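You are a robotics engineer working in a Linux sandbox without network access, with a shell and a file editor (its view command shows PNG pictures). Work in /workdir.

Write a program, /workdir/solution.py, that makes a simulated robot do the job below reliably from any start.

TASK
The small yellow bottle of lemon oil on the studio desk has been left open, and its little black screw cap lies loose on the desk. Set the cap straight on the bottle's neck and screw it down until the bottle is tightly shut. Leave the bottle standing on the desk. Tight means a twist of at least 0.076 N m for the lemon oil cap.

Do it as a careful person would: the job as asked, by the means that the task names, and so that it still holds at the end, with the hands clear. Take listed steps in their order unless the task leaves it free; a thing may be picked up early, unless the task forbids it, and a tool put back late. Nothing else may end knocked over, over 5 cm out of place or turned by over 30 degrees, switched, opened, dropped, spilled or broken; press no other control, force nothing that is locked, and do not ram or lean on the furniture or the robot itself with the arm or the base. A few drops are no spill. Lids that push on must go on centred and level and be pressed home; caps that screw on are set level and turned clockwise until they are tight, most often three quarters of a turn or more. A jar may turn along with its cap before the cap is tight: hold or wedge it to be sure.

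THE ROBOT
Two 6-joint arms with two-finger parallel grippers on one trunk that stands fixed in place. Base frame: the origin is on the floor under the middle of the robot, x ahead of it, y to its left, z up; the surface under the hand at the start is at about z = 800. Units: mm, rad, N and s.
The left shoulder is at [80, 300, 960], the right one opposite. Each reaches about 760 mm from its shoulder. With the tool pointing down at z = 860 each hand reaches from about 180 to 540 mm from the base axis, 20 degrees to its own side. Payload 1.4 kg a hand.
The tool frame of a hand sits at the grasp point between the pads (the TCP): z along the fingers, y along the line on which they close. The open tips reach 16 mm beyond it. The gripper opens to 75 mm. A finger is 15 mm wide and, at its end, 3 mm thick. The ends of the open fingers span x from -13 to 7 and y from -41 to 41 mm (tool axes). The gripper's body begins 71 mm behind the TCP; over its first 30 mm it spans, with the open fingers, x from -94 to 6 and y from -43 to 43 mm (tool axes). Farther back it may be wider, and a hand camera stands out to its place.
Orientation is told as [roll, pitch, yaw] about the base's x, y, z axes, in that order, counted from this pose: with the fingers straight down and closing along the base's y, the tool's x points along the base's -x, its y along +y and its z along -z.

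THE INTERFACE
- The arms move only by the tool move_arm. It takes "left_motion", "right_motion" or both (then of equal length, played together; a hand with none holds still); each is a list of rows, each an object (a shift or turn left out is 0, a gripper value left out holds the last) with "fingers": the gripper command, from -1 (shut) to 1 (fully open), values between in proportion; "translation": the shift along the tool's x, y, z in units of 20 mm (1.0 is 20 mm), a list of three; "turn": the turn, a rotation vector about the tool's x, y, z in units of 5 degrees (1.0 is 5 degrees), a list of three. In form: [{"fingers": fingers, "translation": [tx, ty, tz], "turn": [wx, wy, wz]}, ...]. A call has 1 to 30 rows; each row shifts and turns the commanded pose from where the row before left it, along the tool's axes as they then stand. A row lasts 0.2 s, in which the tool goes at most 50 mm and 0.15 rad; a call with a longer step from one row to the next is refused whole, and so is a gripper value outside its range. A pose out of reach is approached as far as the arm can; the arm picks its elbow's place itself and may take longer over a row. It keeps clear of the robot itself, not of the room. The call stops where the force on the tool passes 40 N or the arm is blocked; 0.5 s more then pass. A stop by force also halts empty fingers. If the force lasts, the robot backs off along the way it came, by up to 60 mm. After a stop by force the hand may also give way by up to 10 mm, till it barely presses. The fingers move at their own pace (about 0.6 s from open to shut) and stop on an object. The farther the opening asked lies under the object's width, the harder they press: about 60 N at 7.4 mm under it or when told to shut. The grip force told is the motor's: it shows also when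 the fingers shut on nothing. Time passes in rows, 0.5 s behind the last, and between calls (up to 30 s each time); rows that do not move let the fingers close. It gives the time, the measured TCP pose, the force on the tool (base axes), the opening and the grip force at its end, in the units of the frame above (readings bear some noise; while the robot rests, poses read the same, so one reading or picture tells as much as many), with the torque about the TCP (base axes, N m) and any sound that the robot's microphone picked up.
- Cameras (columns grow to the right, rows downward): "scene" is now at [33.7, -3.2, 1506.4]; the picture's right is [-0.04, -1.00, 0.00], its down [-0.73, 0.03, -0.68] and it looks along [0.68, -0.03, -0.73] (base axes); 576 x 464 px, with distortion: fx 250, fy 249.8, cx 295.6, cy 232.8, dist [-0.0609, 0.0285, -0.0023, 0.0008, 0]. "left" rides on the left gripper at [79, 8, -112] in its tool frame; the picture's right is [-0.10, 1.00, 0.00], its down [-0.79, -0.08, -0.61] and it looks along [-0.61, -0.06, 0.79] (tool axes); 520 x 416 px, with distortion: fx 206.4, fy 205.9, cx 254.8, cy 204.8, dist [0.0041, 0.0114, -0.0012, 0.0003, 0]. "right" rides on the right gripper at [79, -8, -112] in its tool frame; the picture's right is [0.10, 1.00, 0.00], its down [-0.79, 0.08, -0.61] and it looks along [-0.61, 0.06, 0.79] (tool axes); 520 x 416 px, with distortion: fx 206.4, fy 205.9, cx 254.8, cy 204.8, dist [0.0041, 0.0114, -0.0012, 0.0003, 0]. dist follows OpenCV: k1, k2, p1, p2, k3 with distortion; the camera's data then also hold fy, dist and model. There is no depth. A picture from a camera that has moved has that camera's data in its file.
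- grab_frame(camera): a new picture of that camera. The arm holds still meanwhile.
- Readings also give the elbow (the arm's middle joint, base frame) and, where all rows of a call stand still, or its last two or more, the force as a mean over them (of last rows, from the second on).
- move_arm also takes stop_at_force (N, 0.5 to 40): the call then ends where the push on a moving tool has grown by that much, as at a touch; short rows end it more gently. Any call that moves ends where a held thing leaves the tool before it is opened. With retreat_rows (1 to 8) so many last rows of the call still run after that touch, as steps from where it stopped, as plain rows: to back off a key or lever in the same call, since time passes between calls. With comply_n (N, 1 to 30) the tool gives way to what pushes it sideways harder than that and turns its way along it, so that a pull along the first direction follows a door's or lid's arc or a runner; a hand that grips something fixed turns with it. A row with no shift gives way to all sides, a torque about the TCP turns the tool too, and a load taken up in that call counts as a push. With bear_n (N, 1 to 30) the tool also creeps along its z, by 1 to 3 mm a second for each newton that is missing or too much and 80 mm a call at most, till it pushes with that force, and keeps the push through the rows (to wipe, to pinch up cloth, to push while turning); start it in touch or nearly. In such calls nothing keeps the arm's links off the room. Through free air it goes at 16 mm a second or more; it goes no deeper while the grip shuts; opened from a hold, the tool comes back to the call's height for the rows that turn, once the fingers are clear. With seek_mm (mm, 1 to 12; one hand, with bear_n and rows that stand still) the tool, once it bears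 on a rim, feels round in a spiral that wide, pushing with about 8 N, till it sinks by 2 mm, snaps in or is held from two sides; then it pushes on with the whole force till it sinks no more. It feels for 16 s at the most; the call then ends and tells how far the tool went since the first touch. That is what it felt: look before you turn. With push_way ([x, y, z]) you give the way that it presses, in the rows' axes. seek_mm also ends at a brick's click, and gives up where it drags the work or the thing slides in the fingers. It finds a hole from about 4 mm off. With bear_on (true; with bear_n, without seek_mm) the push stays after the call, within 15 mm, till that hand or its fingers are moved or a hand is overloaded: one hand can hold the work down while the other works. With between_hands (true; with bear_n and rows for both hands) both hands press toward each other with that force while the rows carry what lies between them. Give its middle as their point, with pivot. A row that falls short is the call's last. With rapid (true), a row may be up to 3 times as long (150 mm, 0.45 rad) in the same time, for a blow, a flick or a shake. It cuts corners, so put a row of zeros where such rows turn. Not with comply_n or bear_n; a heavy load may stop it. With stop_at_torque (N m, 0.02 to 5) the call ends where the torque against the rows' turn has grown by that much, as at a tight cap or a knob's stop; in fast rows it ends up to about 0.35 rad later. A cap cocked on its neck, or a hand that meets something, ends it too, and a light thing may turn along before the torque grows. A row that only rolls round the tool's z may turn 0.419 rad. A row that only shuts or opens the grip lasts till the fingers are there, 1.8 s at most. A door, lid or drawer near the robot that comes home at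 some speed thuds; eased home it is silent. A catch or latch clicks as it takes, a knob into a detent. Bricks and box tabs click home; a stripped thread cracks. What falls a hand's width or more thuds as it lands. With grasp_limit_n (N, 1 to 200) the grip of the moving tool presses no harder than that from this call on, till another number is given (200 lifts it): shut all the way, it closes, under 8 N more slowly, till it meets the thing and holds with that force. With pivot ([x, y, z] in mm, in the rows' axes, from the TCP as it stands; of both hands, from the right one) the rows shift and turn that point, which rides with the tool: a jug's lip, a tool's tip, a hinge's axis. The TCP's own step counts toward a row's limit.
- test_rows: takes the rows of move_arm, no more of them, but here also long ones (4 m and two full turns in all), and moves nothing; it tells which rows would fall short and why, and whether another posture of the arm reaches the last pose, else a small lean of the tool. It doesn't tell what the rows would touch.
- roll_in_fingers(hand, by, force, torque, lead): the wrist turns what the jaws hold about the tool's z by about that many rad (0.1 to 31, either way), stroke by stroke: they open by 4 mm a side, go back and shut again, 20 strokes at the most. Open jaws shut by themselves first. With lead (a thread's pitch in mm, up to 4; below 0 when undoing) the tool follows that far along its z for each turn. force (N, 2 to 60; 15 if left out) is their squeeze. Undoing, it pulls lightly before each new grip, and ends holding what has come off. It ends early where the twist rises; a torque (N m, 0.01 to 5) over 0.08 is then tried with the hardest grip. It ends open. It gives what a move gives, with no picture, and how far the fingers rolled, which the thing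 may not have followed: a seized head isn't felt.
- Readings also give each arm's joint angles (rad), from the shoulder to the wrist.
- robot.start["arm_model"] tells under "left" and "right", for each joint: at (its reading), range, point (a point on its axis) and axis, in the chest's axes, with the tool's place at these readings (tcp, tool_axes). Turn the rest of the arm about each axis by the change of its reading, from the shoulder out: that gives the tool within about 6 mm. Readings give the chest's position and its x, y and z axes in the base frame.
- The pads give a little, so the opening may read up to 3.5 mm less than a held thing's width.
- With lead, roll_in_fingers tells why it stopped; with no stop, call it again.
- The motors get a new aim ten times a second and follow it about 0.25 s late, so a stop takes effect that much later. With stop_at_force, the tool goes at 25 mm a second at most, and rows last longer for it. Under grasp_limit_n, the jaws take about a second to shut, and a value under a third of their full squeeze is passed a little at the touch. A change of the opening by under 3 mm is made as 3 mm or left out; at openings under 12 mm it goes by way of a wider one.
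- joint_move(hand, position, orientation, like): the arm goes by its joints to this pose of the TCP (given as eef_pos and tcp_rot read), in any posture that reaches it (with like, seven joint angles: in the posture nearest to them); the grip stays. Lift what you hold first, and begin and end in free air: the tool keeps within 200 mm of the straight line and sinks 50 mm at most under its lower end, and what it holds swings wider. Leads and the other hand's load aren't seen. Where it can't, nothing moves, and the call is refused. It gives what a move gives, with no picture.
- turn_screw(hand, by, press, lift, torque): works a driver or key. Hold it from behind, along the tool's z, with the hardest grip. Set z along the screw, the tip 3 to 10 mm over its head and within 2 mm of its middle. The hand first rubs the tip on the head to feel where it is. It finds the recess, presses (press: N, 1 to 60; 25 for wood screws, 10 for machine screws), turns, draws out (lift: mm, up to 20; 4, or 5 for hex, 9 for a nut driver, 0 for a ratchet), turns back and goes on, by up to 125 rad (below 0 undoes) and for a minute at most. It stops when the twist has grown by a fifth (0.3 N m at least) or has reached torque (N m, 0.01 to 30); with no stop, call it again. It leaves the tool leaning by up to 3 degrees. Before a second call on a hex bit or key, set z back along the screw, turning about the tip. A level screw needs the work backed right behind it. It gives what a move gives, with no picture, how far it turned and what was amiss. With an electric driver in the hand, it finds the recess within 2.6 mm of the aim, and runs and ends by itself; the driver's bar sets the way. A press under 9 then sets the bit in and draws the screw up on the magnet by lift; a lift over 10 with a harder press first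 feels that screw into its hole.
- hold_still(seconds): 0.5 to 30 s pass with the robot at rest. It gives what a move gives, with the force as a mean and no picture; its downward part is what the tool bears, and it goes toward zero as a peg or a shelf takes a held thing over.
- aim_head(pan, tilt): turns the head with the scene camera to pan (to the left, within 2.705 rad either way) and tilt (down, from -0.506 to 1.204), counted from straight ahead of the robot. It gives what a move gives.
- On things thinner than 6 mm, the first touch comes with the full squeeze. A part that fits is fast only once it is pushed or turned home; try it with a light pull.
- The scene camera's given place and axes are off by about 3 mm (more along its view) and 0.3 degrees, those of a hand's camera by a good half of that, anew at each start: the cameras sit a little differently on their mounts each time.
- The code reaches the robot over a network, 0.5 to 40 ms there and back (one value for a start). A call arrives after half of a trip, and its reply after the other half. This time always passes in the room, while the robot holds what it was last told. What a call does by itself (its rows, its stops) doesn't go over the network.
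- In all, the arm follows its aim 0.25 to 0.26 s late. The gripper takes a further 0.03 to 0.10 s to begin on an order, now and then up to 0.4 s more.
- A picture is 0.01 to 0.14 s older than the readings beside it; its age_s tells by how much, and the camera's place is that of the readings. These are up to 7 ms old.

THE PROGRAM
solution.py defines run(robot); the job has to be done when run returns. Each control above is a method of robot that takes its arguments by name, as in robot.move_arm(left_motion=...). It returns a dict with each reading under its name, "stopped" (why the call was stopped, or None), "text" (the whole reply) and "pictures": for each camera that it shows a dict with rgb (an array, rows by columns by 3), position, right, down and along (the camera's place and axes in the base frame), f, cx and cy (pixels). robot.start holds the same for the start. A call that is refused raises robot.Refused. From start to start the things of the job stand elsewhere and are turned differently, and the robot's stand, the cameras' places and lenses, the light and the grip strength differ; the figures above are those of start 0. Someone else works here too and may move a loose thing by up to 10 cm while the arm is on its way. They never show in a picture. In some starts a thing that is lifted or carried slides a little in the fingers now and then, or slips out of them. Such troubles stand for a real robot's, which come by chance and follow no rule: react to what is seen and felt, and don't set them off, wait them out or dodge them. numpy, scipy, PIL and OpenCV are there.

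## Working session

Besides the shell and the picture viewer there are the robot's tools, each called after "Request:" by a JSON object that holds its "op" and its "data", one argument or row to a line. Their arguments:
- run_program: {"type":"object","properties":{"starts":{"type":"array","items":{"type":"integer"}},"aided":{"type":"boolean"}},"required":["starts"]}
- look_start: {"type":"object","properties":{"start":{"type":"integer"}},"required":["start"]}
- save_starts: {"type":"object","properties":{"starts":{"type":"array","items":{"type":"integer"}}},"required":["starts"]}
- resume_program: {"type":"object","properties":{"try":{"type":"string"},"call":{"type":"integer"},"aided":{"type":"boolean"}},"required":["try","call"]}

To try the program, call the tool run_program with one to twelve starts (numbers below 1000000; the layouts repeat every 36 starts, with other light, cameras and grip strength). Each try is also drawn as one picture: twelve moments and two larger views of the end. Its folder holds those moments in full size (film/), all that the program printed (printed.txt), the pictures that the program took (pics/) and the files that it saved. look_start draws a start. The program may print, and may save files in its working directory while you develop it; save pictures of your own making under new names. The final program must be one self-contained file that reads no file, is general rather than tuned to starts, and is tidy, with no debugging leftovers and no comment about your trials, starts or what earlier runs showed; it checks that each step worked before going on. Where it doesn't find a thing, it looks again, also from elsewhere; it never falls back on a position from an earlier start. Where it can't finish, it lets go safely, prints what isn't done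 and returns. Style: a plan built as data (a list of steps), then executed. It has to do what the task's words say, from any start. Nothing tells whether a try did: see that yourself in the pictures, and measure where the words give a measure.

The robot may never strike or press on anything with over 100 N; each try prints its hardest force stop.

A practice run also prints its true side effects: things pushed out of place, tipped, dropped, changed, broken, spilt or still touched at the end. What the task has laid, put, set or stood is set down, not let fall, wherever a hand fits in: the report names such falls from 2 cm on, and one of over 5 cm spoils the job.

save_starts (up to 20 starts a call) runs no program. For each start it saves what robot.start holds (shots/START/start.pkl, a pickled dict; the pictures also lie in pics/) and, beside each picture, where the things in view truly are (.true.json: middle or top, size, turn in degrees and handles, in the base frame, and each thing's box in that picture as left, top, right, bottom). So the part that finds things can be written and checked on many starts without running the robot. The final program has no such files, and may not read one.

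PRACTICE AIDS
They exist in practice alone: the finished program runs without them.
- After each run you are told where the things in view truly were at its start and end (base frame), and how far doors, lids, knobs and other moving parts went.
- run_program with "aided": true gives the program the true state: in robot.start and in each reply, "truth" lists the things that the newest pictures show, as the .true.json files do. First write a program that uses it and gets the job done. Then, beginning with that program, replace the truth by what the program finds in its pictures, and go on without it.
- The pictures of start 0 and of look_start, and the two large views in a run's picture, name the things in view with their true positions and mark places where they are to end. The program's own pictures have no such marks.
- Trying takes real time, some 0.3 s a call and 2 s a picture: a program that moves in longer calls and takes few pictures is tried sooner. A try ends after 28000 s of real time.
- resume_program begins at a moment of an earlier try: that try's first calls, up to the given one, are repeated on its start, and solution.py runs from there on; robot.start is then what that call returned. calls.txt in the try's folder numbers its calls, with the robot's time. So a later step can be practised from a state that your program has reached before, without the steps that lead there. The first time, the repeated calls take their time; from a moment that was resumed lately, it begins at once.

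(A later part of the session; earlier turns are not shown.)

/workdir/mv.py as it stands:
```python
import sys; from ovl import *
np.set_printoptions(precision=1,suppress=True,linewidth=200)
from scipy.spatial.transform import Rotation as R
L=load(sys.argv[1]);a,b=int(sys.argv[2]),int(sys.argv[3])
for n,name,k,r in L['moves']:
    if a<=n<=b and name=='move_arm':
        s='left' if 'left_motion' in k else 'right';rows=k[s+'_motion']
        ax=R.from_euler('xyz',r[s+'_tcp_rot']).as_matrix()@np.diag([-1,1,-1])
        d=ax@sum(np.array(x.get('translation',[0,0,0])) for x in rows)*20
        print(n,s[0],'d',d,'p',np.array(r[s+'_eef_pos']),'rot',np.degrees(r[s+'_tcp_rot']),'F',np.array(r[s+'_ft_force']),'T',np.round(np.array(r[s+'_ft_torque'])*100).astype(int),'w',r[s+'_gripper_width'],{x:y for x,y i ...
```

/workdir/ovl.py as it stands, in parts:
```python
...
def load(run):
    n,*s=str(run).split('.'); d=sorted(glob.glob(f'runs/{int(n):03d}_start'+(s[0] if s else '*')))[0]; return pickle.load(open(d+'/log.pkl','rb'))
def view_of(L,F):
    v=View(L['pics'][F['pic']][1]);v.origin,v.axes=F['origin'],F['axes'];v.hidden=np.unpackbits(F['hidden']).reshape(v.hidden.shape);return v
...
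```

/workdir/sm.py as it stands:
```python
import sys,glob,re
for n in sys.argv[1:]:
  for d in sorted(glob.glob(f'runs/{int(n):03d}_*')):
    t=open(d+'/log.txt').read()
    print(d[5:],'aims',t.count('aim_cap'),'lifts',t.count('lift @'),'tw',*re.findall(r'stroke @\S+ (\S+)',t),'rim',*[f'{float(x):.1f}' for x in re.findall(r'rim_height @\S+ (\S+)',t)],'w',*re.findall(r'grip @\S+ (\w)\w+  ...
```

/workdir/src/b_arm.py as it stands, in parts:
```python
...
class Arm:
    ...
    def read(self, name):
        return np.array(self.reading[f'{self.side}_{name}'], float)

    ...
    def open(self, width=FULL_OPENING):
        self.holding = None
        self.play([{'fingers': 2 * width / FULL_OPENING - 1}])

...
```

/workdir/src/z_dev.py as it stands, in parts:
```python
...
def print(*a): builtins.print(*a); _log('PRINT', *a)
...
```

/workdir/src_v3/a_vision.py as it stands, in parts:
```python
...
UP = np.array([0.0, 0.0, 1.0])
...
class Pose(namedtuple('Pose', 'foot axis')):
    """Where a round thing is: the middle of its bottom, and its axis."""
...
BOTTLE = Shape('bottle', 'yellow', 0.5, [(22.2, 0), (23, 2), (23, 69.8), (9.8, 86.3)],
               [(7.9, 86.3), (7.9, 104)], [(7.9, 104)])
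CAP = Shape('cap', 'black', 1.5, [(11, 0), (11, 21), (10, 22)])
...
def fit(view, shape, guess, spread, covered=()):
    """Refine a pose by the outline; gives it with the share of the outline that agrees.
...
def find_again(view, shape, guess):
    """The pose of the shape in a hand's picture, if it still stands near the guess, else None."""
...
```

```bash
cd /workdir && python sm.py 33; sed -n 1,62p runs/033_start58/log.txt | cut -c1-160; echo; grep -n -v '^    fit' runs/033_start31/log.txt | cut -c1-200 | sed -n 1,110p
```

```text
033_start22 aims 23 lifts 2 tw 0.000 0.000 0.000 0.086 0.178 rim 90.6 89.6 88.4 87.6 87.0 86.9 87.1 w r42.5 ! 0
033_start28 aims 19 lifts 3 tw 0.000 0.000 0.006 0.104 0.173 rim 88.9 87.8 86.9 85.9 85.8 85.8 86.0 w r42.4 r41.6 ! 0
033_start29 aims 23 lifts 3 tw 0.000 0.007 0.000 0.097 0.175 rim 88.9 88.0 86.8 86.5 85.9 85.7 86.1 w r43.2 r42.6 ! 0
033_start31 aims 51 lifts 2 tw 0.000 0.004 0.024 rim 90.1 89.2 87.6 w r41.8 ! 1
033_start32 aims 40 lifts 3 tw 0.000 0.000 0.000 0.104 0.165 rim 89.3 88.5 87.5 86.7 86.3 86.2 86.2 w r42.4 r41.9 ! 0
033_start33 aims 15 lifts 3 tw 0.000 0.004 0.015 0.137 0.219 rim 90.1 89.3 88.1 87.5 87.0 87.0 87.2 w r42.1 r42.1 ! 0
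033_start34 aims 15 lifts 3 tw 0.000 0.000 0.008 0.120 0.197 rim 87.9 86.9 86.3 85.2 84.8 84.8 84.6 w r42.1 r41.9 ! 0
033_start35 aims 16 lifts 3 tw 0.000 0.000 0.001 0.107 0.167 rim 89.0 88.3 87.3 86.4 85.6 85.8 85.8 w r42.1 r42.8 ! 0
033_start41 aims 18 lifts 3 tw 0.000 0.011 0.000 0.072 0.196 rim 88.7 88.0 86.7 86.1 86.0 85.5 85.7 w r43.4 r43.2 ! 0
033_start47 aims 63 lifts 4 tw 0.000 0.000 0.013 0.114 0.184 rim 88.2 86.9 86.8 85.6 84.7 85.1 84.8 w r43.4 r43.0 ! 0
033_start58 aims 0 lifts 2 tw rim w r42.8 ! 0
033_start60 aims 16 lifts 3 tw 0.000 0.000 0.000 0.093 0.175 rim 90.3 88.7 88.2 87.2 86.8 87.1 87.0 w r42.4 r42.4 ! 0
== look over the desk @ 2
 pic0 @10 scene b[497, -28, 852] t0 y12 c[430, 40, 811] t0 y-90
    fit0 bottle [501.8 -27.9 800. ] ax[-0.  0.] q0.73
    fit1 cap [435.   39.9 800. ] ax[-0. -0.] q1.00
== move the bottle out of the way @ 10
 pic1 @17 right b[497, -28, 852] t0 y12 c[430, 40, 811] t0 y-90
    fit2 bottle [493.2  -6.5 807.8] ax[-1.5 -4.8] q0.39
    fit3 bottle [498.7 -28.7 800.4] ax[-1.2  1.7] q0.03
    fit4 bottle [497.7 -28.6 801.3] ax[-1.   1.5] q0.03
PRINT Could not move the bottle out of the way: the bottle is not where it was.
== let go @ 17
== look over the desk @ 19
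 pic2 @24 scene b[497, -28, 852] t0 y12 c[430, 40, 811] t0 y-90
    fit5 bottle [501.7 -27.9 800. ] ax[-0. -0.] q0.73
    fit6 cap [435.   39.8 800. ] ax[-0. -0.] q1.00
== move the bottle out of the way @ 24
 pic3 @31 right b[497, -28, 852] t0 y12 c[430, 40, 811] t0 y-90
    fit7 bottle [493.1  -7.  813. ] ax[-0.3 -3.7] q0.46
    fit8 bottle [458.3 -29.3 803.5] ax[-9.1 -7.7] q0.14
    fit9 bottle [501.2 -28.5 799.7] ax[-1.5  2.1] q0.05
    fit10 bottle [495.4  -5.1 821.3] ax[-4.3 -7.8] q0.83
    fit11 bottle [495.5  -5.  821.5] ax[-4.7 -8.2] q0.81
 pic4 @37 right b[497, -28, 852] t0 y12 c[430, 40, 811] t0 y-90
    fit12 bottle [493.7  -8.1 816. ] ax[-3.1 -6.4] q0.80
    fit13 bottle [494.   -7.9 816. ] ax[-3.7 -6.8] q0.79
    fit14 bottle [493.9  -8.  816. ] ax[-3.4 -6.7] q0.80
    fit15 bottle [493.9  -8.  816. ] ax[-3.5 -6.7] q0.80
  grip @40-41 right [496.8 -10.1 859.7] w42.8 lev[0. 0.]
  lift @41-48 [496.8 -10.  869.8] F[ 1.2  0.8 -1.5]
  lower @53-65 [345.9   3.6 875.1] F[-4.5 -3.7  0.1]
 pic5 @72 scene b[354, -24, 852] t0 y27 c[430, 40, 811] t0 y-90
    fit16 bottle [359.4 -24.4 799.9] ax[-0.1  0. ] q0.88
    fit17 cap [435.   39.9 800. ] ax[-0. -0.] q1.00
== stand the cap within upright reach @ 72
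 pic6 @80 left b[354, -24, 852] t0 y27 c[430, 40, 811] t0 y-90
    fit18 bottle [359.5 -37.8 800.9] ax[-0.7  2.5] q0.93
    fit19 bottle [359.5 -37.8 800.9] ax[-0.7  2.5] q0.94
    fit20 bottle [359.5 -37.7 801. ] ax[-0.7  2.5] q0.94
    fit21 bottle [359.5 -37.7 801. ] ax[-0.7  2.5] q0.94
    fit22 bottle [359.5 -37.7 801. ] ax[-0.7  2.5] q0.94
 pic7 @82 left b[354, -24, 852] t0 y27 c[430, 40, 811] t0 y-90
    fit23 cap [429.4  37.  800.6] ax[-0.   0.5] q0.98
    fit24 cap [429.4  37.  800.7] ax[-0.   0.5] q0.98
    fit25 cap [429.2  37.  801.1] ax[-0.2  0.9] q1.00
    fit26 cap [429.1  37.1 801.5] ax[-0.3  1.2] q1.00
 pic8 @92 left b[354, -24, 852] t0 y27 c[430, 40, 811] t0 y-90
    fit27 cap [429.   35.5 801. ] ax[-0.2  0.1] q1.00
    fit28 cap [429.   35.5 801.3] ax[-0.8  0.9] q1.00
    fit29 cap [429.   35.5 801.1] ax[-0.4  0.3] q1.00
    fit30 cap [429.   35.5 801.4] ax[-1.1  0.9] q1.00
  grip @98-99 left [427.4  36.5 824.5] w20.8 lev[ 0.7 -2.5]
  lift @99-104 [427.1  36.4 834.2] F[ 1.2 -0.7 -2.6]
  lower @106-118 [395.5  67.2 824.4] F[-4.2  2.9  0.3]
 pic9 @125 scene b[354, -24, 852] t0 y27 c[399, 70, 811] t0 y-90
    fit31 bottle [359.5 -24.4 799.9] ax[-0.1  0. ] q0.90
    fit32 cap [404.1  70.2 800. ] ax[-0. -0.] q1.00
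== stand the bottle within upright reach @ 125
 pic10 @132 right b[354, -24, 852] t0 y27 c[399, 70, 811] t0 y-90
    fit33 bottle [348.1   6.1 805. ] ax[-3.1 -9.4] q0.37
    fit34 bottle [361.  -24.  800.5] ax[-5.   3.8] q0.04
    fit35 bottle [368.6 -31.4 798.5] ax[-10.5   7. ] q0.10
PRINT Could not stand the bottle within upright reach: the bottle is not where it was.

1:== look over the desk @ 2
2: pic0 @10 scene b[439, -66, 852] t0 y125 c[530, -10, 811] t0 y-90
5:== stand the cap within upright reach @ 10
6: pic1 @18 left b[439, -66, 852] t0 y125 c[530, -10, 811] t0 y-90
12: pic2 @20 left b[439, -66, 852] t0 y125 c[530, -10, 811] t0 y-90
17: pic3 @25 left b[439, -66, 852] t0 y125 c[530, -10, 811] t0 y-90
22:  grip @28-29 left [534.2 -15.5 823.5] w21.1 lev[2.3 1.7]
23:  lift @29-36 [535.4 -15.4 840.8] F[-3.2  1.6 -1.1]
24:  lower @41-52 [419.3 107.8 824.6] F[-4.6  3.3  0.4]
25: pic4 @59 scene b[439, -66, 852] t0 y125 c[417, 110, 811] t0 y-84
28:== stand the bottle within upright reach @ 59
29: pic5 @65 right b[439, -66, 852] t0 y125 c[417, 110, 811] t0 y-84
34: pic6 @69 right b[439, -66, 852] t0 y125 c[417, 110, 811] t0 y-84
39:  grip @71-72 right [450.3 -59.  847. ] w41.8 lev[0. 0.]
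40:  lift @72-79 [449.9 -59.1 858.2] F[-1.5 -0.1 -4. ]
41:  lower @82-91 [389.6  45.4 849.4] F[-3.5 -5.2  1. ]
42: pic7 @98 scene b[383, 33, 852] t0 y139 c[417, 110, 811] t0 y-84
45:== pick the cap up @ 98
46: pic8 @106 left b[383, 33, 852] t0 y139 c[417, 110, 811] t0 y-84
52: pic9 @108 left b[383, 33, 852] t0 y139 c[417, 110, 811] t0 y-84
57: pic10 @113 left b[383, 33, 852] t0 y139 c[417, 110, 811] t0 y-84
62:  grip @118-119 left [419.7 108.2 823.3] w21.1 lev[0.5 0.9]
63:== bring the hand above the bottle @ 119
64: pic11 @126 left b[383, 33, 852] t0 y139 c[405, 50, 940] t5 y-15
69: pic12 @130 left b[383, 33, 852] t0 y139 c[393, 43, 925] t0 y-16
74:== set the cap on the neck @ 130
75:  aim_cap @130-132 p13 f49 way[-12.5  -1.2 -12.8] true[-13.9  -2.5 -10. ] cap[-0.8 -1.  23.7] q1.0,1.0 fg0.0
76:  aim_cap @133-135 p14 f51 way[ -6.3   0.6 -11.5] true[ -7.2   0.2 -10. ] cap[-1.2 -1.  24.1] q1.0,1.0 fg0.0
77:  aim_cap @136-138 p15 f53 way[ -3.5   1.2 -11.2] true[ -4.4   0.7 -10. ] cap[-1.2 -1.  24.3] q1.0,1.0 fg0.0
78:  aim_cap @139-141 p16 f55 way[ -2.   -0.3 -11.7] true[ -2.8  -0.5 -10. ] cap[-0.9 -1.1 23.9] q1.0,1.0 fg0.0
79:  aim_cap @142-144 p17 f57 way[-0.2 -2.9 -8.9] true[-0.4 -2.2 -8. ] cap[-1.4 -1.1 23.9] q1.0,1.0 fg0.0
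80:  aim_cap @145-147 p18 f59 way[ 0.4 -2.7 -9. ] true[-0.4 -2.2 -8. ] cap[-1.5 -1.1 24.1] q1.0,1.0 fg0.0
81:  aim_cap @148-150 p19 f61 way[  0.7   0.5 -14.2] true[ -0.2   1.4 -13. ] cap[-1.1 -1.1 24.1] q1.0,1.0 fg0.0
82:  aim_cap @151-153 p20 f63 way[  0.6   1.3 -11.6] true[ -0.3   1.4 -10. ] cap[-1.  -1.1 24.1] q1.0,1.0 fg0.0
83:  aim_cap @154-156 p21 f65 way[ 0.9  0.1 -5.4] true[ 0.6  0.8 -4. ] cap[-1.3 -1.  24.1] q1.0,1.0 fg0.0
84:  aim_cap @157-159 p22 f67 way[ 0.6  1.2 -4.1] true[-0.2  1.4 -3. ] cap[-1.2 -1.  24.3] q1.0,1.0 fg0.0
85:  aim_cap @160-162 p23 f69 way[ 0.9  0.4 -2.2] true[ 0.6  0.8 -1. ] cap[-1.3 -1.  24.1] q1.0,1.0 fg0.0
86:  aim_cap @163-165 p24 f71 way[ 1.2 -0.8  0.1] true[ 0.8 -0.6  1. ] cap[-1.2 -1.  24.1] q1.0,1.0 fg0.0
87:  aim_cap @166-168 p25 f73 way[ 1.1 -0.7  0.2] true[ 0.8 -0.6  1. ] cap[-1.2 -1.1 24.2] q1.0,1.0 fg0.0
88:  aim_cap @169-171 p26 f75 way[ 0.8  1.2 -3. ] true[-0.2  1.4 -2. ] cap[-1.1 -1.  24.2] q1.0,1.0 fg0.0
89:  aim_cap @172-174 p27 f77 way[ 0.8  1.  -2.9] true[-0.2  1.4 -2. ] cap[-1.1 -0.9 24.3] q1.0,1.0 fg0.0
90:  aim_cap @175-177 p28 f79 way[ 0.7  1.  -2.9] true[-0.2  1.4 -2. ] cap[-1.2 -1.  24.3] q1.0,1.0 fg0.0
91:  aim_cap @178-180 p29 f81 way[ 0.8  1.  -2.9] true[-0.2  1.4 -2. ] cap[-1.3 -1.1 24.4] q1.0,1.0 fg0.0
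92:  aim_cap @181-183 p30 f83 way[ 0.7  0.9 -2.8] true[-0.2  1.4 -2. ] cap[-1.3 -1.  24.3] q1.0,1.0 fg0.0
93:  aim_cap @184-186 p31 f85 way[ 1.  -0.3 -1.6] true[ 0.  0. -1.] cap[-1.2 -1.2 24.1] q1.0,1.0 fg0.0
94:  aim_cap @187-189 p32 f87 way[ 0.2 -1.2 -1.7] true[-0.6 -0.8 -1. ] cap[-1.  -1.3 24.2] q1.0,1.0 fg0.0
95:  aim_cap @190-192 p33 f89 way[ 0.2 -1.1 -2. ] true[-0.6 -0.8 -1. ] cap[-0.9 -1.3 24.1] q1.0,1.0 fg0.0
96:  aim_cap @193-195 p34 f91 way[-1.   0.2 -4.1] true[-0.8  0.6 -3. ] cap[-1.4 -1.1 24.4] q1.0,1.0 fg0.0
97:  aim_cap @196-198 p35 f93 way[-0.9  0.3 -4. ] true[-1.6  1.2 -3. ] cap[-1.3 -1.1 24.4] q1.0,1.0 fg0.0
98:  aim_cap @199-201 p36 f95 way[-0.6 -1.2 -0.8] true[-0.6 -0.8  0. ] cap[-1.1 -1.3 24. ] q1.0,1.0 fg0.0
99:  aim_cap @202-204 p37 f97 way[-0.6 -1.2 -0.8] true[-0.6 -0.8  0. ] cap[-1.1 -1.2 24.2] q1.0,1.0 fg0.0
100:  aim_cap @205-207 p38 f99 way[-0.6 -1.1 -0.9] true[-0.6 -0.8  0. ] cap[-1.1 -1.2 24.2] q1.0,1.0 fg0.0
101:  aim_cap @208-210 p39 f101 way[-0.8 -0.2 -2.4] true[-1.4 -0.2 -1. ] cap[-1.1 -1.1 24.2] q1.0,1.0 fg0.0
102:  aim_cap @211-213 p40 f103 way[-1.2  1.1 -3.6] true[-1.6  1.1 -3. ] cap[-1.4 -1.  24.5] q1.0,1.0 fg0.0
103:  aim_cap @214-216 p41 f105 way[-1.1  1.2 -3.6] true[-1.6  1.1 -3. ] cap[-1.4 -1.  24.5] q1.0,1.0 fg0.0
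104:  aim_cap @217-219 p42 f107 way[-1.2  1.2 -3.4] true[-1.6  1.1 -3. ] cap[-1.4 -1.  24.5] q1.0,1.0 fg0.0
105:  aim_cap @220-222 p43 f109 way[-1.   1.1 -3.6] true[-1.6  1.1 -3. ] cap[-1.2 -1.2 24.4] q1.0,1.0 fg0.0
106:  aim_cap @223-225 p44 f111 way[-0.2 -1.4 -1.6] true[-0.6 -0.8 -1. ] cap[-1.5 -1.1 23.9] q1.0,1.0 fg0.0
107:  aim_cap @226-228 p45 f113 way[-0.2 -1.6 -1.6] true[-0.6 -0.8 -1. ] cap[-1.4 -1.2 24. ] q1.0,1.0 fg0.0
108:  aim_cap @229-231 p46 f115 way[-0.3 -1.6 -1.7] true[-0.6 -0.8 -1. ] cap[-1.5 -1.1 23.9] q1.0,1.0 fg0.0
109:  aim_cap @232-234 p47 f117 way[ 0.5 -0.6 -3.3] true[ 0.  0. -2.] cap[-1.2 -0.9 24.3] q1.0,1.0 fg0.0
110:  aim_cap @235-237 p48 f119 way[ 0.5 -0.4 -3.5] true[ 0.  0. -3.] cap[-1.1 -1.  24.4] q1.0,1.0 fg0.0
111:  aim_cap @238-240 p49 f121 way[ 0.6 -0.2 -3.4] true[ 0.  0. -3.] cap[-1.3 -0.8 24.2] q1.0,1.0 fg0.0
112:  aim_cap @241-243 p50 f123 way[ 0.1  1.2 -3.2] true[-0.3  1.4 -2. ] cap[-1.  -1.1 24. ] q1.0,1.0 fg0.0
113:  aim_cap @244-246 p51 f125 way[ 0.4  0.3 -0.8] true[-0.8  0.6  0. ] cap[-1.  -0.8 24.4] q1.0,1.0 fg0.0
114:  aim_cap @247-249 p52 f127 way[ 0.6  0.4 -0.2] true[-0.8  0.6  1. ] cap[-1.2 -1.4 23.9] q1.0,1.0 fg0.0
115:  aim_cap @250-252 p53 f129 way[0.6 0.5 0. ] true[-0.2  1.4  1. ] cap[-1.2 -1.3 23.9] q1.0,1.0 fg0.0
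116:  aim_cap @253-255 p54 f131 way[0.5 0.4 0.1] true[-0.2  1.4  1. ] cap[-1.3 -1.4 23.9] q1.0,1.0 fg0.0
117:  aim_cap @256-258 p55 f133 way[ 0.6 -0.1  1.2] true[0. 0. 2.] cap[-1.1 -1.1 23.9] q1.0,1.0 fg0.0
118:  aim_cap @259-261 p56 f135 way[0.3 1.2 1.7] true[-0.2  1.4  3. ] cap[-1.2 -1.3 23.9] q1.0,1.0 fg0.0
119:  aim_cap @262-264 p57 f137 way[0.3 1.2 1.6] true[-0.2  1.4  3. ] cap[-1.1 -1.3 23.9] q1.0,1.0 fg0.0
120:  aim_cap @265-267 p58 f139 way[ 0.6 -0.6  3.9] true[0. 0. 5.] cap[-0.8 -1.3 24. ] q1.0,1.0 fg0.0
121:  aim_cap @268-270 p59 f141 way[ 0.6 -1.   5.6] true[0. 0. 6.] cap[-1.3 -1.3 24.1] q1.0,1.0 fg0.0
122:  aim_cap @270-272 p60 f143 way[ 0.6 -1.1  5.5] true[0. 0. 6.] cap[-1.3 -1.3 24.1] q1.0,1.0 fg0.0
123:  aim_cap @273-275 p61 f145 way[0.3 0.9 5.6] true[-0.2  1.4  7. ] cap[-1.3 -1.1 23.8] q1.0,1.0 fg0.0
124:  aim_cap @276-278 p62 f147 way[ 0.5 -0.3  9.9] true[ 0.  0. 11.] cap[-1.1 -1.1 23.9] q1.0,1.0 fg0.0
125:  aim_cap @279-281 p63 f149 way[ 0.4  0.5 11.7] true[-0.8  0.6 13. ] cap[-1.  -0.9 23.8] q0.9,1.0 fg0.0
126:== run the cap down the thread @ 282
127: pic64 @287 left b[384, 33, 852] t0 y139 c[384, 33, 900] t0 y-15
130:  rim_height @285-287 90.14
131:  grip @297-298 left [380.6  30.  909.3] w20.9 lev[ 0.4 -0.1]
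132:  stroke @287-325 0.000 Tz 1 1 -1 -6 -4 -3 *0 4 -1 2 5 6 10 7 4 6 8 4 3 10 9 6 7 10 4 10 9 4 8 9 7 6 7 4
133: pic65 @331 left b[374, 28, 852] t0 y136 c[374, 28, 899] t0 y-90
136:  rim_height @329-331 89.22
137:  grip @343-344 left [370.4  26.7 907.5] w20.9 lev[ 0.4 -0.1]
138:  stroke @331-378 0.004 Tz 5 1 4 -2 -5 3 *0 0 8 4 4 3 -4 -1 5 11 10 9 7 10 2 5 7 9 8 8 8 6 10 8 8 8 8 5 2 11 11 2 2 1 5
139: pic66 @383 left b[359, 28, 852] t0 y132 c[359, 28, 898] t0 y-164
142:  rim_height @381-383 87.62
143:  grip @387-388 left [355.5  28.2 908.2] w20.5 lev[ 0.6 -0.5]
144:  stroke @383-421 0.024 Tz -9 -3 -4 -6 4 8 *2 6 -2 3 4 0 3 5 5 11 7 11 11 12 9 8 9 9 4 13 10 12 12 8 8 6 12 7 7 0 6 6 5 4
145:   ! heard: thud
146: pic67 @427 left b[196, 110, 68] t90 y-116
149:PRINT Could not run the cap down the thread: the capped bottle is not where it was.
150:== let go @ 427
151:== look over the desk @ 429
152: pic68 @434 scene b[196, 110, 68] t90 y-116
153: pic69 @436 scene b[196, 110, 68] t90 y-116
155: pic70 @438 scene b[196, 110, 68] t90 y-116
156: pic71 @441 left b[196, 110, 68] t90 y-116
160: pic72 @447 right b[196, 110, 68] t90 y-116
162:== stand the cap within upright reach @ 450
163: pic73 @460 left b[196, 110, 68] t90 y-116
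166: pic74 @462 left b[196, 110, 68] t90 y-116
169:PRINT Could not stand the cap within upright reach: the cap is not where it was.
170:== let go @ 462
171:== look over the desk @ 464
172: pic75 @469 scene b[196, 110, 68] t90 y-116
173: pic76 @471 scene b[196, 110, 68] t90 y-116
174: pic77 @473 scene b[196, 110, 68] t90 y-116
175: pic78 @476 left b[196, 110, 68] t90 y-116
```

```bash
cd /workdir && python mv.py 33.31 331 427 | cut -c1-150; cat > dr.py <<'E'
import sys,glob,re
for n in sys.argv[1:]:
  for d in sorted(glob.glob(f'runs/{int(n):03d}_*')):
    t=open(d+'/log.txt').read()
    if '== run the cap' not in t: continue
    t=t[t.index('== run the cap'):].split('== withdraw')[0]
    P=[(int(a),int(b)) for a,b in re.findall(r'left b\[(-?\d+), (-?\d+)',t)]
    print(d[5:],P[0],*[(b[0]-a[0],b[1]-a[1]) for a,b in zip(P,P[1:])])
E
python dr.py 30 31 32 33
```

```text
332 l d [-8.6 -3.  -9.7] p [374.2  29.4 909.2] rot [-0.8 -0.1 64.4] F [ 0.6  1.5 -0.2] T [-10   4   0] w 44.0 
333 l d [-2.3 -1.7 -1.2] p [371.7  26.4 909.3] rot [-0.8 -0.1 63.9] F [ 5.1 -2.4  0.2] T [-2  1 -2] w 44.0 
334 l d [-0.8  0.1 -1.3] p [371.4  26.7 909.1] rot [-0.7 -0.1 63.7] F [ 2.7 -2.1  0.3] T [-3 -4  5] w 44.0 
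335 l d [-0.7 -0.1 -1.1] p [371.2  26.8 909. ] rot [-0.7 -0.1 63.7] F [ 3.2 -2.3  0.3] T [1 0 4] w 44.0 
336 l d [-0.5 -0.1 -1. ] p [369.5  27.8 907.1] rot [-0.4 -0.1 63.6] F [ 6.1 -3.3  1.1] T [2 3 3] w 44.0 
337 l d [ 0.5 -0.7  0.9] p [369.1  28.  907. ] rot [-0.2 -0.2 63.6] F [ 0.7 -0.4 -0.7] T [-2 -2  2] w 44.0 
338 l d [ 0.7 -0.8  1. ] p [368.8  28.1 907.1] rot [-0.1 -0.2 63.6] F [-1.   2.3 -1.3] T [-1 -3  5] w 44.0 
339 l d [ 0.9 -0.9  1. ] p [370.8  26.8 909.7] rot [-0.6 -0.1 63.6] F [-3.8  4.2 -2.8] T [-5 -4  1] w 44.0 
340 l d [-0.3 -0.1 -1.7] p [371.2  25.9 910.1] rot [-0.7 -0.1 63.6] F [-0.8  1.4 -1.6] T [0 0 4] w 44.0 
341 l d [-0.5  0.4 -2.1] p [370.9  25.6 910.2] rot [-0.7  0.  63.6] F [ 0.9  1.2 -0.2] T [ 2 -1 -2] w 44.0 
342 l d [-0.4  0.6 -2.2] p [370.8  25.8 909.2] rot [-0.7  0.  63.6] F [ 2.1 -1.5  0.9] T [ 5 -2 -5] w 44.0 
343 l d [-0.3  0.5 -1.2] p [370.7  27.  907.4] rot [-0.5  0.  63.7] F [-2.7  1.   0. ] T [ 4 -2  3] w 44.0 
344 l d [0. 0. 0.] p [370.4  26.7 907.5] rot [-0.5  0.  63.7] F [ 0.  -0.2  1.1] T [7 1 0] w 20.9 {'grasp_limit_n': 60}
345 l d [ -3.    5.6 -11.6] p [370.   26.4 907.1] rot [-0.5 -0.2 63.7] F [ 3.9 -1.7  6. ] T [ 2 -2  0] w 20.9 
346 l d [ -2.8   5.5 -11.5] p [370.6  27.9 906.3] rot [-0.4 -0.2 63.7] F [-1.7  0.9  8.8] T [-2  2  8] w 20.9 
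347 l d [ -3.2   4.7 -11.4] p [370.   27.6 905.8] rot [-0.1 -0.4 63.5] F [-1.8  1.6 12.4] T [ -1 -14   4] w 20.9 
348 l d [ -3.    4.6 -10.8] p [369.8  27.9 905.4] rot [ 0.  -0.4 63.5] F [-1.4  2.9 15.4] T [-2 -9  4] w 20.9 
349 l d [-1.8  2.5 -6.6] p [370.1  28.5 905.1] rot [-0.1 -0.3 63.6] F [-3.8  2.4 17.7] T [ 8 -2  3] w 20.9 
350 l d [-1.   0.7 -3.4] p [369.6  27.3 904.7] rot [-0.2 -0.4 63.4] F [-0.9  1.5 18.2] T [10  6 -4] w 20.9 
351 l d [-0.5  1.  -2.7] p [369.6  27.7 904.5] rot [-0.2 -0.4 63.5] F [-1.   1.3 19.3] T [ 8 12 -1] w 20.9 
352 l d [ 0.7 -0.3 -1. ] p [369.7  27.5 904.4] rot [-0.3 -0.3 62.3] F [-1.9  1.3 20.4] T [ 4 10  5] w 20.9 
353 l d [ 1.6 -1.2  0.8] p [371.1  28.6 904.6] rot [-0.1 -0.3 59.2] F [ 1.5 -0.3 21.3] T [ 3 11 11] w 20.9 
354 l d [ 1.1 -2.2  2.1] p [370.3  27.8 904.4] rot [-0.1 -0.1 55.6] F [-1.6  2.  18.3] T [ 1  4 10] w 20.9 
355 l d [ 0.5 -0.2 -2.2] p [370.4  27.5 904.3] rot [-0.1 -0.2 52.6] F [ 1.7  1.7 21.1] T [-12  12   9] w 20.9 
356 l d [ 1.4 -1.8  1.8] p [370.8  27.8 904.4] rot [-0.3 -0.1 48.7] F [ 1.7  0.1 21.7] T [11 10  7] w 20.9 
357 l d [ 1.5 -2.4  2.7] p [371.1  27.9 904.4] rot [-0.5  0.  45.1] F [-1.5  1.5 18.7] T [16 19 10] w 20.9 
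358 l d [ 0.6 -1.1 -1.4] p [371.7  27.6 904.6] rot [-0.4  0.  41.1] F [ 1.2  0.9 20.8] T [ 6 15  2] w 20.9 
359 l d [ 0.7 -1.9  1.5] p [371.9  27.6 904.6] rot [-0.6  0.  38. ] F [ 0.3  1.3 19.8] T [13 28  5] w 20.9 
360 l d [ 0.6 -1.7  0.2] p [372.   27.5 904.6] rot [-0.6 -0.2 34.2] F [-1.1  3.4 19.2] T [13 20  7] w 20.9 
361 l d [ 0.4 -1.4 -0.7] p [372.4  27.5 904.5] rot [-0.6 -0.3 30. ] F [ 0.7  3.5 20.2] T [ 6 19  9] w 20.9 
362 l d [ 0.3 -1.8  0.7] p [372.5  27.3 904.8] rot [-0.6 -0.5 26.2] F [ 4.5  1.2 21.3] T [14 26  8] w 20.9 
363 l d [ 0.5 -2.2  2.2] p [372.7  27.  904.7] rot [-0.6 -0.6 22.6] F [-1.2  4.  17.8] T [-1 18  8] w 20.9 
364 l d [-0.1 -0.6 -2.7] p [372.7  26.8 904.6] rot [-0.6 -0.9 18.6] F [ 1.5  1.1 21. ] T [10 26  8] w 20.9 
365 l d [ 0.4 -1.9  1.7] p [373.6  26.5 904.6] rot [-0.2 -0.8 15.2] F [ 1.7  4.7 20.2] T [ 2 24  6] w 20.9 
366 l d [-0.5 -1.2  0.6] p [373.4  26.3 904.7] rot [-0.4 -1.2 10.8] F [-1.2  4.3 19.4] T [ 7 13 10] w 20.9 
367 l d [-0.2 -1.  -0.6] p [373.4  25.8 904.7] rot [-0.5 -1.3  7.5] F [ 0.2  3.5 19.9] T [21 21  8] w 20.9 
368 l d [ 0.  -1.2  0.1] p [374.   26.1 904.5] rot [-0.4 -1.2  3.5] F [ 0.1  2.3 19.8] T [13 24  8] w 20.7 
369 l d [-0.5 -1.1  0. ] p [373.9  25.6 904.5] rot [-0.3 -1.4  0. ] F [-0.7  4.6 18.1] T [11 22  8] w 20.7 
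370 l d [-0.5 -0.5 -2.3] p [374.9  24.9 904.4] rot [-0.3 -1.2 -3.7] F [ 3.4  0.5 21.3] T [17 24  8] w 20.7 
371 l d [-1.  -0.9  2.1] p [374.8  24.5 904.4] rot [-0.4 -1.2 -7.2] F [-0.1  3.4 19.8] T [13 16  5] w 20.7 
372 l d [-1.2 -1.1 11.2] p [374.5  24.6 905.2] rot [-0.7 -1.4 -9.7] F [ 1.5  2.4 16.5] T [19 10  2] w 20.7 
373 l d [-1.2 -1.1 11.1] p [373.9  23.5 905.9] rot [ -0.4  -1.4 -10.8] F [-0.8  4.7  9.5] T [10  0 11] w 20.7 
374 l d [-1.6  0.1 11. ] p [373.5  23.3 906.4] rot [ -0.4  -1.1 -11.1] F [ 4.5 -1.   9.1] T [13 -8 11] w 20.7 
375 l d [-1.4  0.3 11. ] p [367.5  22.3 906.6] rot [ -0.6  -0.1 -11.7] F [ 2.1 -0.8  4.8] T [ 10 -21   2] w 20.7 
376 l d [1.  1.5 6.5] p [367.4  22.8 906.7] rot [ -0.6  -0.1 -11.7] F [ 2.6 -1.3  3.6] T [  8 -17   2] w 20.7 
377 l d [1.1 1.4 4.8] p [368.1  23.7 906.9] rot [ -0.6  -0.1 -11.5] F [-0.5 -0.9  1.8] T [  9 -10   1] w 20.7 
378 l d [1.  1.2 2.4] p [364.6  27.  907.6] rot [ -0.2   0.8 -11.5] F [-0.6  0.8 -0.7] T [  2 -10   5] w 20.7 
379 l d [0. 0. 0.] p [364.5  27.  907.6] rot [ -0.2   0.9 -11.5] F [ 0.7 -1.8  0. ] T [ 4 -9  4] w 43.8 
380 l d [ 4.6  3.1 10.4] p [367.4  27.5 914.1] rot [ 1.2  0.4 63.2] F [ 1.2 -0.4 -0.2] T [ 2 -3 -3] w 43.8 
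381 l d [ 1.7 -0.5  4. ] p [368.6  28.1 918.2] rot [ 0.4  0.3 63.5] F [ 7.8 -6.   0.4] T [ 5  4 -9] w 43.8 
382 l d [0. 0. 0.] p [367.9  27.7 918.3] rot [ 0.4  0.3 63.4] F [ 2.9 -1.7  0.4] T [-5  3 -3] w 43.8 
384 l d [-11.6   0.9 -11.3] p [359.3  29.2 908.4] rot [-1.   0.2 63. ] F [ 6.7 -4.1  1.3] T [ 2 10 -4] w 43.8 
385 l d [-2.  -0.3 -1.1] p [356.   28.1 906.6] rot [-0.8  0.2 62.8] F [ 4.  -1.5  1.1] T [ 4  6 -6] w 43.8 
386 l d [0.  0.3 0.7] p [355.   29.4 906.4] rot [-0.5  0.2 62.7] F [-4.2  2.6 -1.6] T [-3 -1  4] w 43.8 
387 l d [ 0.6 -0.5  0.9] p [356.   28.  907.3] rot [-0.8  0.3 62.6] F [ 2.4 -1.8 -0.5] T [2 3 8] w 43.8 
388 l d [0. 0. 0.] p [355.5  28.2 908.2] rot [-0.8  0.2 62.7] F [ 3.3 -2.9  0.3] T [1 7 2] w 20.5 {'grasp_limit_n': 60}
389 l d [ -2.9   5.8 -11.1] p [355.7  29.  907.9] rot [-0.7  0.1 62.6] F [-3.4  1.7  0.9] T [-2  7  6] w 20.5 
390 l d [ -3.1   5.4 -11.1] p [355.3  28.9 907.4] rot [-0.6 -0.1 62.5] F [-0.2  2.   5.1] T [ 1 13 -2] w 20.5 
391 l d [ -2.9   5.2 -11. ] p [355.4  29.2 906.9] rot [-0.6 -0.1 62.5] F [ 2.8 -1.5 11.2] T [ 4 19  3] w 20.5 
392 l d [ -3.1   4.9 -10.9] p [355.2  29.4 906.4] rot [-0.5 -0.2 62.5] F [ 2.1 -0.7 15.2] T [-4 21  4] w 20.5 
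393 l d [ -3.2   4.8 -10.9] p [354.9  29.3 905.8] rot [-0.4 -0.2 62.6] F [ 1.4 -0.3 17.9] T [-7 22  0] w 20.5 
394 l d [-2.8  4.2 -9.7] p [354.7  29.7 905.3] rot [-0.4 -0.2 62.5] F [-0.1  1.6 21.4] T [-4 23  3] w 20.7 
395 l d [-1.4  1.8 -5. ] p [354.1  31.2 903.6] rot [-0.1 -0.2 62.6] F [ 0.9  0.2 23.8] T [ 2 25  5] w 20.7 
396 l d [ 0.4 -0.6 -1.7] p [353.5  30.  903.4] rot [-0.1 -0.3 61. ] F [ 2.8 -0.8 23.5] T [-12  28   5] w 20.7 
397 l d [ 1.1 -0.3 -2. ] p [353.9  30.1 903.3] rot [ 0.  -0.2 57.9] F [ 0.2  1.3 24.8] T [-16   8  11] w 20.7 
398 l d [ 1.4 -1.2 -0.2] p [354.8  30.4 903.6] rot [-0.2 -0.3 54.6] F [-0.7  0.8 24. ] T [-16  25   7] w 20.7 
399 l d [ 1.  -1.  -1.2] p [355.6  31.2 903.3] rot [-0.3 -0.3 51.2] F [-0.9  1.2 24.6] T [ 7 27 11] w 20.7 
400 l d [ 1.  -1.9 -0.3] p [355.5  30.4 903.3] rot [-0.3 -0.3 47.5] F [ 1.   1.8 23.4] T [-10  34  11] w 20.7 
401 l d [ 0.6 -1.  -1.9] p [356.   30.6 902.5] rot [-0.3 -0.2 43.6] F [-0.7  2.3 24.8] T [ 5 21 12] w 20.7 
402 l d [ 0.7 -1.9  0. ] p [356.1  30.5 902. ] rot [-0.4 -0.3 40.4] F [-0.4  2.8 26.7] T [ 6 20  9] w 20.7 
403 l d [ 1.3 -3.   2.6] p [357.   30.1 903.3] rot [-0.5 -0.3 36.4] F [-1.   1.6 24.4] T [ 5 26  8] w 20.7 
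404 l d [ 0.4 -1.8 -0.4] p [356.6  30.2 903.2] rot [-0.8 -0.4 33.3] F [ 0.3  2.3 26.2] T [14 36  9] w 20.7 
405 l d [ 1.3 -3.2  2. ] p [357.5  29.4 903.9] rot [-0.9 -0.5 28.9] F [ 0.8  3.5 25.2] T [ 2 36  9] w 20.7 
406 l d [ 0.7 -2.3  0.7] p [358.5  29.1 903.9] rot [-0.8 -0.6 25.1] F [ 0.6  4.  24.5] T [ 5 30  4] w 20.7 
407 l d [-0.1 -1.7 -0.2] p [358.4  28.7 904.4] rot [-0.9 -1.1 21.4] F [-0.4  3.6 23.9] T [ 2 29 13] w 20.7 
408 l d [ 0.3 -1.5 -1. ] p [357.3  29.  903.3] rot [-0.9 -1.1 17.8] F [ 1.4  1.9 25.2] T [10 34 10] w 20.7 
409 l d [ 0.9 -2.4  0.6] p [358.   28.3 903.5] rot [-0.7 -1.3 13.4] F [ 1.3  0.8 25.2] T [23 34 12] w 20.7 
410 l d [ 0.5 -1.8  0.6] p [358.6  27.7 904.2] rot [-0.9 -1.5 10. ] F [ 0.4  1.8 25.6] T [29 27 12] w 20.7 
411 l d [ 0.5 -2.   1.2] p [359.1  27.8 903.4] rot [-0.6 -1.3  6.2] F [ 2.6  1.1 25.5] T [29 32  8] w 20.7 
412 l d [-0.2 -1.6  1. ] p [360.2  27.5 904.2] rot [-1.  -1.4  2.5] F [ 1.5  2.7 25.1] T [25 23  8] w 20.7 
413 l d [-0.6 -1.8  0.6] p [360.6  26.5 904.6] rot [-0.8 -1.7 -1. ] F [ 1.2  3.  24.7] T [13 34  6] w 20.7 
414 l d [-0.7 -1.2  0.1] p [359.7  25.7 904.5] rot [-0.6 -2.  -5. ] F [ 1.   1.5 25.2] T [29 23 12] w 20.7 
415 l d [-0.1 -1.1  0.6] p [360.3  24.6 905.1] rot [-0.6 -2.2 -9. ] F [ 1.2  4.3 24.6] T [17 23  7] w 20.7 
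416 l d [-0.1 -1.3 10.7] p [360.2  24.5 905.6] rot [ -0.8  -2.1 -10.7] F [-0.3  4.1 20.3] T [16 12  7] w 20.7 
417 l d [-0.6 -0.8 10.6] p [360.5  24.6 905.8] rot [ -1.   -2.  -11.7] F [ 3.8 -0.3 18.1] T [24 16  0] w 20.7 
418 l d [-1.1 -0.7 10.6] p [360.3  24.7 906.2] rot [ -1.1  -2.  -12. ] F [ 0.2  3.6 12.7] T [19  6  6] w 20.7 
419 l d [-1.5 -0.4 10.6] p [360.   25.  906.8] rot [ -1.1  -1.8 -12.1] F [-4.5  5.3  8.2] T [ 6 -7  6] w 20.7 
420 l d [-2.  -0.2 10.5] p [359.7  25.3 907.4] rot [ -1.1  -1.7 -12.2] F [ 3.9 -1.1  6.6] T [  7 -11   5] w 20.7 
421 l d [-1.7 -0.1  8.7] p [349.9  25.2 909. ] rot [ -1.1   0.3 -12.9] F [-1.5  1.7  0.2] T [ 2 -5  4] w 20.7 
422 l d [0. 0. 0.] p [348.2  24.8 908. ] rot [ -1.2   0.8 -12.9] F [-1.5  1.   1.2] T [ 2 -8  3] w 43.6 
423 l d [3.7 7.2 9.3] p [350.3  27.2 908. ] rot [ 1.5  0.5 61.4] F [ 1.7 -2.1 -0.7] T [-6 -1 -3] w 43.6 
424 l d [3.3 0.9 9.3] p [351.9  28.4 914.9] rot [ 0.8  0.2 61.9] F [-2.2  1.2 -2.8] T [-6 -1 -1] w 43.6 
425 l d [2.4 0.2 2.4] p [355.6  27.8 919.2] rot [-0.7  0.3 62.6] F [-0.6 -1.  -1.1] T [ 1 -2  3] w 43.6 
426 l d [0. 0. 0.] p [355.7  27.9 919.3] rot [-0.7  0.3 62.6] F [ 2.7 -2.2  0.4] T [-1  3 -3] w 43.6 
030_start0 (383, 41) (-1, 0) (1, 0) (1, 0) (-2, 1) (0, 0) (5, 0)
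030_start12 (373, 16) (2, -4) (3, -2) (-2, -3) (3, -3) (0, 0) (0, -2)
030_start18 (354, -1) (0, 8) (0, 0) (0, 1) (2, 3) (0, 0) (10, -5) (2, 0)
030_start30 (392, 41) (0, 0) (-1, 0) (2, 0) (3, -2) (0, 0) (4, -3)
030_start4 (343, -1) (-3, -2) (-1, -1) (-1, 0) (-10, 8) (0, 0) (0, -1)
030_start7 (386, 40) (9, -4) (2, -1) (0, 0) (8, -1) (0, 0) (9, -7)
031_start1 (344, -1) (1, 3) (1, 1) (9, 7) (7, 1) (0, 0) (10, -2)
031_start10 (335, -10) (5, 1) (2, 0) (10, -8) (7, 3) (0, 0) (3, 1)
031_start11 (358, 23) (-1, -1) (0, 1) (1, -2) (-2, -1) (0, 0) (0, -5)
031_start2 (341, -12) (-4, 4) (0, -3) (0, 0) (-2, 1) (0, 0) (0, -1)
031_start3 (337, -15) (0, 0) (0, 0) (2, 0) (3, -2) (0, 0) (3, -8)
031_start36 (381, 37) (0, 0) (0, 0) (-1, 1) (9, -7) (0, 0) (1, -1)
031_start48 (374, 17) (0, -2) (0, 2) (1, -2) (2, -3) (0, 0) (0, -3)
031_start6 (386, 27) (-9, -1) (-6, 3) (-4, -1) (-3, -2) (0, 0) (-3, -4)
031_start8 (359, 12) (0, 0) (0, 0) (0, 0) (3, 4) (0, 0) (2, 1)
031_start9 (372, 17) (-3, -3) (-2, 3) (0, 1) (3, 1) (0, 0) (-1, -1)
032_start14 (361, 19) (-3, -2) (-4, -3) (-4, -3) (-5, 1) (0, 0) (-4, -1)
032_start15 (361, 7) (0, 0) (0, 1) (0, 0) (1, 1) (0, 0) (-2, -1)
032_start16 (353, 9) (-2, 1) (0, 1) (-2, 0) (-1, 0) (0, 0) (1, 0)
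032_start17 (353, 20) (-1, 1) (1, 1) (0, 0) (-2, -1) (0, 0) (-2, -1)
032_start19 (348, -4) (-1, 4) (0, -1) (-1, -1) (-2, 2) (0, 0) (11, -7)
032_start20 (382, 43) (0, 1) (0, 1) (0, -1) (0, 2) (0, 0) (-2, 5)
032_start23 (387, 25) (0, 4) (1, 2) (2, 0) (6, 0) (0, 0) (6, 0)
032_start24 (354, 6) (1, -6) (-1, -6) (-1, -6) (-3, -9) (0, 0) (1, -13)
032_start25 (342, 1) (-7, 1) (-6, 2) (0, 1) (-1, -1) (0, 0) (-1, -1)
032_start26 (341, -14) (-7, -1) (-5, 3) (0, -1) (-2, -3) (0, 0) (1, -4)
032_start37 (359, 13) (-1, 3) (1, 1) (2, 1) (7, 3) (0, 0) (11, 7)
033_start22 (355, -23) (3, 7) (4, 2) (7, 5) (-3, 5) (0, 0) (1, 3)
033_start28 (339, -13) (1, 1) (4, 2) (4, 1) (3, -3) (0, 0) (-4, -7)
033_start29 (358, 10) (4, 0) (0, 1) (9, -4) (7, 2) (0, 0) (7, -3)
033_start31 (384, 33) (-10, -5) (-15, 0) (-163, 82) (0, 0) (0, 0) (0, 0) (0, 0) (0, 0) (0, 0) (0, 0) (0, 0) (0, 0) (0, 0) (0, 0) (0, 0) (0, 0) (0, 0) (0, 0) (0, 0) (0, 0) (0, 0) (0, 0)
033_start32 (362, 11) (-1, 0) (0, 0) (-1, -1) (-3, -2) (0, 0) (-5, -1)
033_start33 (373, 22) (0, 1) (0, 0) (4, -2) (2, -3) (0, 0) (-2, 0)
033_start34 (356, 7) (0, 1) (4, 2) (1, -1) (2, 0) (0, 0) (3, -1)
033_start35 (367, 20) (1, 3) (-1, 0) (-1, 0) (4, 1) (0, 0) (1, -1)
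033_start41 (366, 27) (-5, -6) (-6, -1) (-7, -6) (-8, -4) (0, 0) (0, -6)
033_start47 (363, 28) (0, -4) (3, -8) (-1, -4) (-1, -2) (0, 0) (0, -3)
033_start60 (367, 19) (-6, 8) (-6, 5) (-12, 7) (-3, 2) (0, 0) (2, 2)
```

```bash
cd /workdir && cat > fa.py <<'E'
import sys; from ovl import *
import a_vision as V
from multiprocessing import Pool
np.set_printoptions(precision=1,suppress=True,linewidth=200)
def job(d):
    L=pickle.load(open(d+'/log.pkl','rb'));seen=set();out=[]
    for F in L['fits']:
        cam,_,t=L['pics'][F['pic']]
        if cam=='scene' or F['spread'][:2]!=(10,8) or (F['pic'],F['shape']) in seen or F['shape'] not in t: continue
        seen.add((F['pic'],F['shape']));sh=BOTTLE if F['shape']=='bottle' else CAP
        foot=np.array(t[F['shape']]['centre'],float)-[0,0,sh.height/2]
        if abs(foot[2]-800)>3: continue
        v=view_of(L,F);p=find_again(v,sh,Pose(foot+[4,0,0],UP))
        q=fit(v,sh,p,(10,8,4))[1] if p else 0
        out.append((d[5:],F['pic'],cam,sh.name,p and p.foot-foot,p and np.degrees(p.axis[:2]),q))
    return out
if __name__=='__main__':
    D=sorted(sum([glob.glob(f'runs/{int(n):03d}_*') for n in sys.argv[1:]],[]))
    R=sum(Pool(8).map(job,D),[])
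    print(len(R),'none',sum(r[4] is None for r in R),'mean q',np.mean([r[6] for r in R]))
    for r in R:
        if r[4] is None or r[6]<0.7 or np.linalg.norm(r[4])>22: print(*r[:6],round(r[6],2))
E
nproc; time python fa.py 31 32 33
```

```text
2
414 none 27 mean q 0.8314193538734079
031_start1 1 left bottle None None 0
031_start1 2 left cap [  6.5 -21.8  12.1] [-0.7  0.1] 1.0
031_start1 3 left cap [ -1.  -21.9  10.2] [-1.2  0.3] 1.0
031_start1 8 left bottle [  8.6 -20.8   1.9] [-4.1  2.4] 0.88
031_start1 45 right bottle [ 2.7 -1.1 -2.5] [3.2 1.1] 0.59
031_start10 1 left bottle [  8.3 -22.1  19.3] [0.4 2.2] 0.89
031_start11 1 left bottle [  1.5 -22.7   9.2] [-2.6  5.1] 0.8
031_start11 59 right bottle [ 1.8 -9.4 -9.3] [4.1 2. ] 0.65
031_start2 49 right bottle [-1.4  5.5  4.9] [1.2 1.3] 0.64
031_start36 52 right bottle [5.9 0.3 0.5] [-0.6 -1.7] 0.69
031_start36 53 right bottle [4.1 2.3 1.3] [ 0.3 -0.9] 0.64
031_start48 1 left bottle None None 0
031_start48 113 right bottle [4.  6.5 8.1] [-0.4  0.4] 0.66
031_start6 5 right bottle [ 3.9 19.8 16.8] [-4.6 -4.7] 0.82
031_start6 6 right bottle [ 2.3 17.3 13.6] [-2.5 -3.3] 0.68
031_start6 37 right bottle [ 0.7 22.8 17. ] [-2.3 -3.9] 0.7
031_start6 38 right bottle [-1.8 18.9 14.1] [-0.7 -1.9] 0.63
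031_start8 46 right bottle [-1.4 -0.7 -0.1] [3.9 1.9] 0.62
031_start9 55 right bottle [-3.  13.   7.5] [ 1.8 -2. ] 0.64
032_start14 46 right bottle [ 3.4 -4.7 -5.5] [-1.4 -0.1] 0.69
032_start14 47 right bottle [ 4.8 -2.3 -4.7] [-1.9  0.2] 0.63
032_start15 2 right bottle [ 2.6  4.9 10.5] [-4.4 -1. ] 0.64
032_start15 35 right bottle [ 3.7  9.2 10.3] [-3.8 -2. ] 0.7
032_start15 36 right bottle [-0.1  7.7  8.9] [-1.9  0.5] 0.63
032_start16 39 right bottle [ 2.8 -2.5 -6. ] [ 3.4 -0.4] 0.7
032_start17 51 right bottle [  8.5  -3.  -10.3] [0.8 1.2] 0.67
032_start17 52 right bottle [ 8.8 -1.7 -8.5] [2.3 3. ] 0.55
032_start20 36 right bottle [-1.7 -1.7 -2.8] [ 0.5 -0.5] 0.68
032_start20 37 right bottle [ 2.6 -0.7 -2.4] [-2.3 -2.6] 0.63
032_start22 1 right bottle None None 0
032_start22 3 right bottle None None 0
032_start22 4 right bottle None None 0
032_start23 5 right bottle [ 3.2 20.2 15.6] [-3.2 -3.3] 0.84
032_start23 6 right bottle None None 0
032_start23 69 right bottle None None 0
032_start23 70 right bottle [-2.7 21.3 13.2] [-1.1 -2.8] 0.66
032_start24 36 right bottle [12.6  6.1  3.9] [-3.1 -1. ] 0.7
032_start24 37 right bottle [9.7 6.1 4.1] [0.3 2.3] 0.63
032_start25 2 right bottle [ 3.  -0.8 -5.7] [-0.3 -2.6] 0.7
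032_start25 45 right bottle [ 1.6 -4.2 -6.6] [ 3.4 -0.1] 0.7
032_start26 36 right bottle [-0.7 12.6  6.8] [-0.4 -1.2] 0.57
032_start37 1 left bottle [  8.  -22.3   3.6] [2.1 0.9] 0.54
032_start37 2 left cap [  8.3 -23.2  13. ] [-0.5  0.2] 1.0
032_start37 3 left cap [  0.8 -22.4  11.8] [-1.1  0.6] 1.0
032_start37 8 left bottle [ 11.3 -21.5   2. ] [-4.3  2.2] 0.89
032_start37 56 right bottle [-0.8 -5.5 -4. ] [ 1.1 -0.9] 0.69
032_start37 57 right bottle [ 0.  -4.7 -2.2] [ 1.8 -0.5] 0.57
033_start22 1 right bottle None None 0
033_start22 3 right bottle None None 0
033_start22 4 right bottle [-3.  20.9 13.3] [-0.9 -5.9] 0.76
033_start22 46 right bottle None None 0
033_start22 49 right bottle None None 0
033_start22 52 right bottle None None 0
033_start22 55 right bottle None None 0
033_start22 58 right bottle None None 0
033_start22 61 right bottle None None 0
033_start22 64 right bottle None None 0
033_start22 66 right bottle None None 0
033_start28 40 right bottle [8.8 7.3 5.2] [-1.6 -0.5] 0.7
033_start29 4 left bottle [  5.3 -27.8   7.1] [-2.1  4.4] 0.86
033_start29 45 right bottle None None 0
033_start33 37 right bottle [-2.1  7.2  2.3] [ 2.7 -2.1] 0.7
033_start41 40 right bottle [-0.3 -7.1 -5.5] [3.9 3.1] 0.63
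033_start47 85 right bottle [ 4.4 -6.4 -9.6] [4.1 1.6] 0.67
033_start58 1 right bottle [-1.4 23.  21.5] [-5.1 -8.5] 0.78
033_start58 3 right bottle None None 0
033_start58 4 right bottle [-3.1 20.  16. ] [-3.5 -6.7] 0.8
033_start58 10 right bottle None None 0
033_start58 12 right bottle None None 0
033_start58 14 right bottle None None 0
033_start58 16 right bottle None None 0
033_start58 18 right bottle None None 0
033_start58 20 right bottle None None 0
033_start58 22 right bottle None None 0
033_start58 24 right bottle None None 0
033_start60 2 right bottle [4.3 3.3 2.9] [1.2 2.7] 0.68
033_start60 38 right bottle [6.3 5.  4.1] [-1.3 -0.2] 0.58
real	1m52.656s
user	2m53.219s
sys	0m17.464s
```

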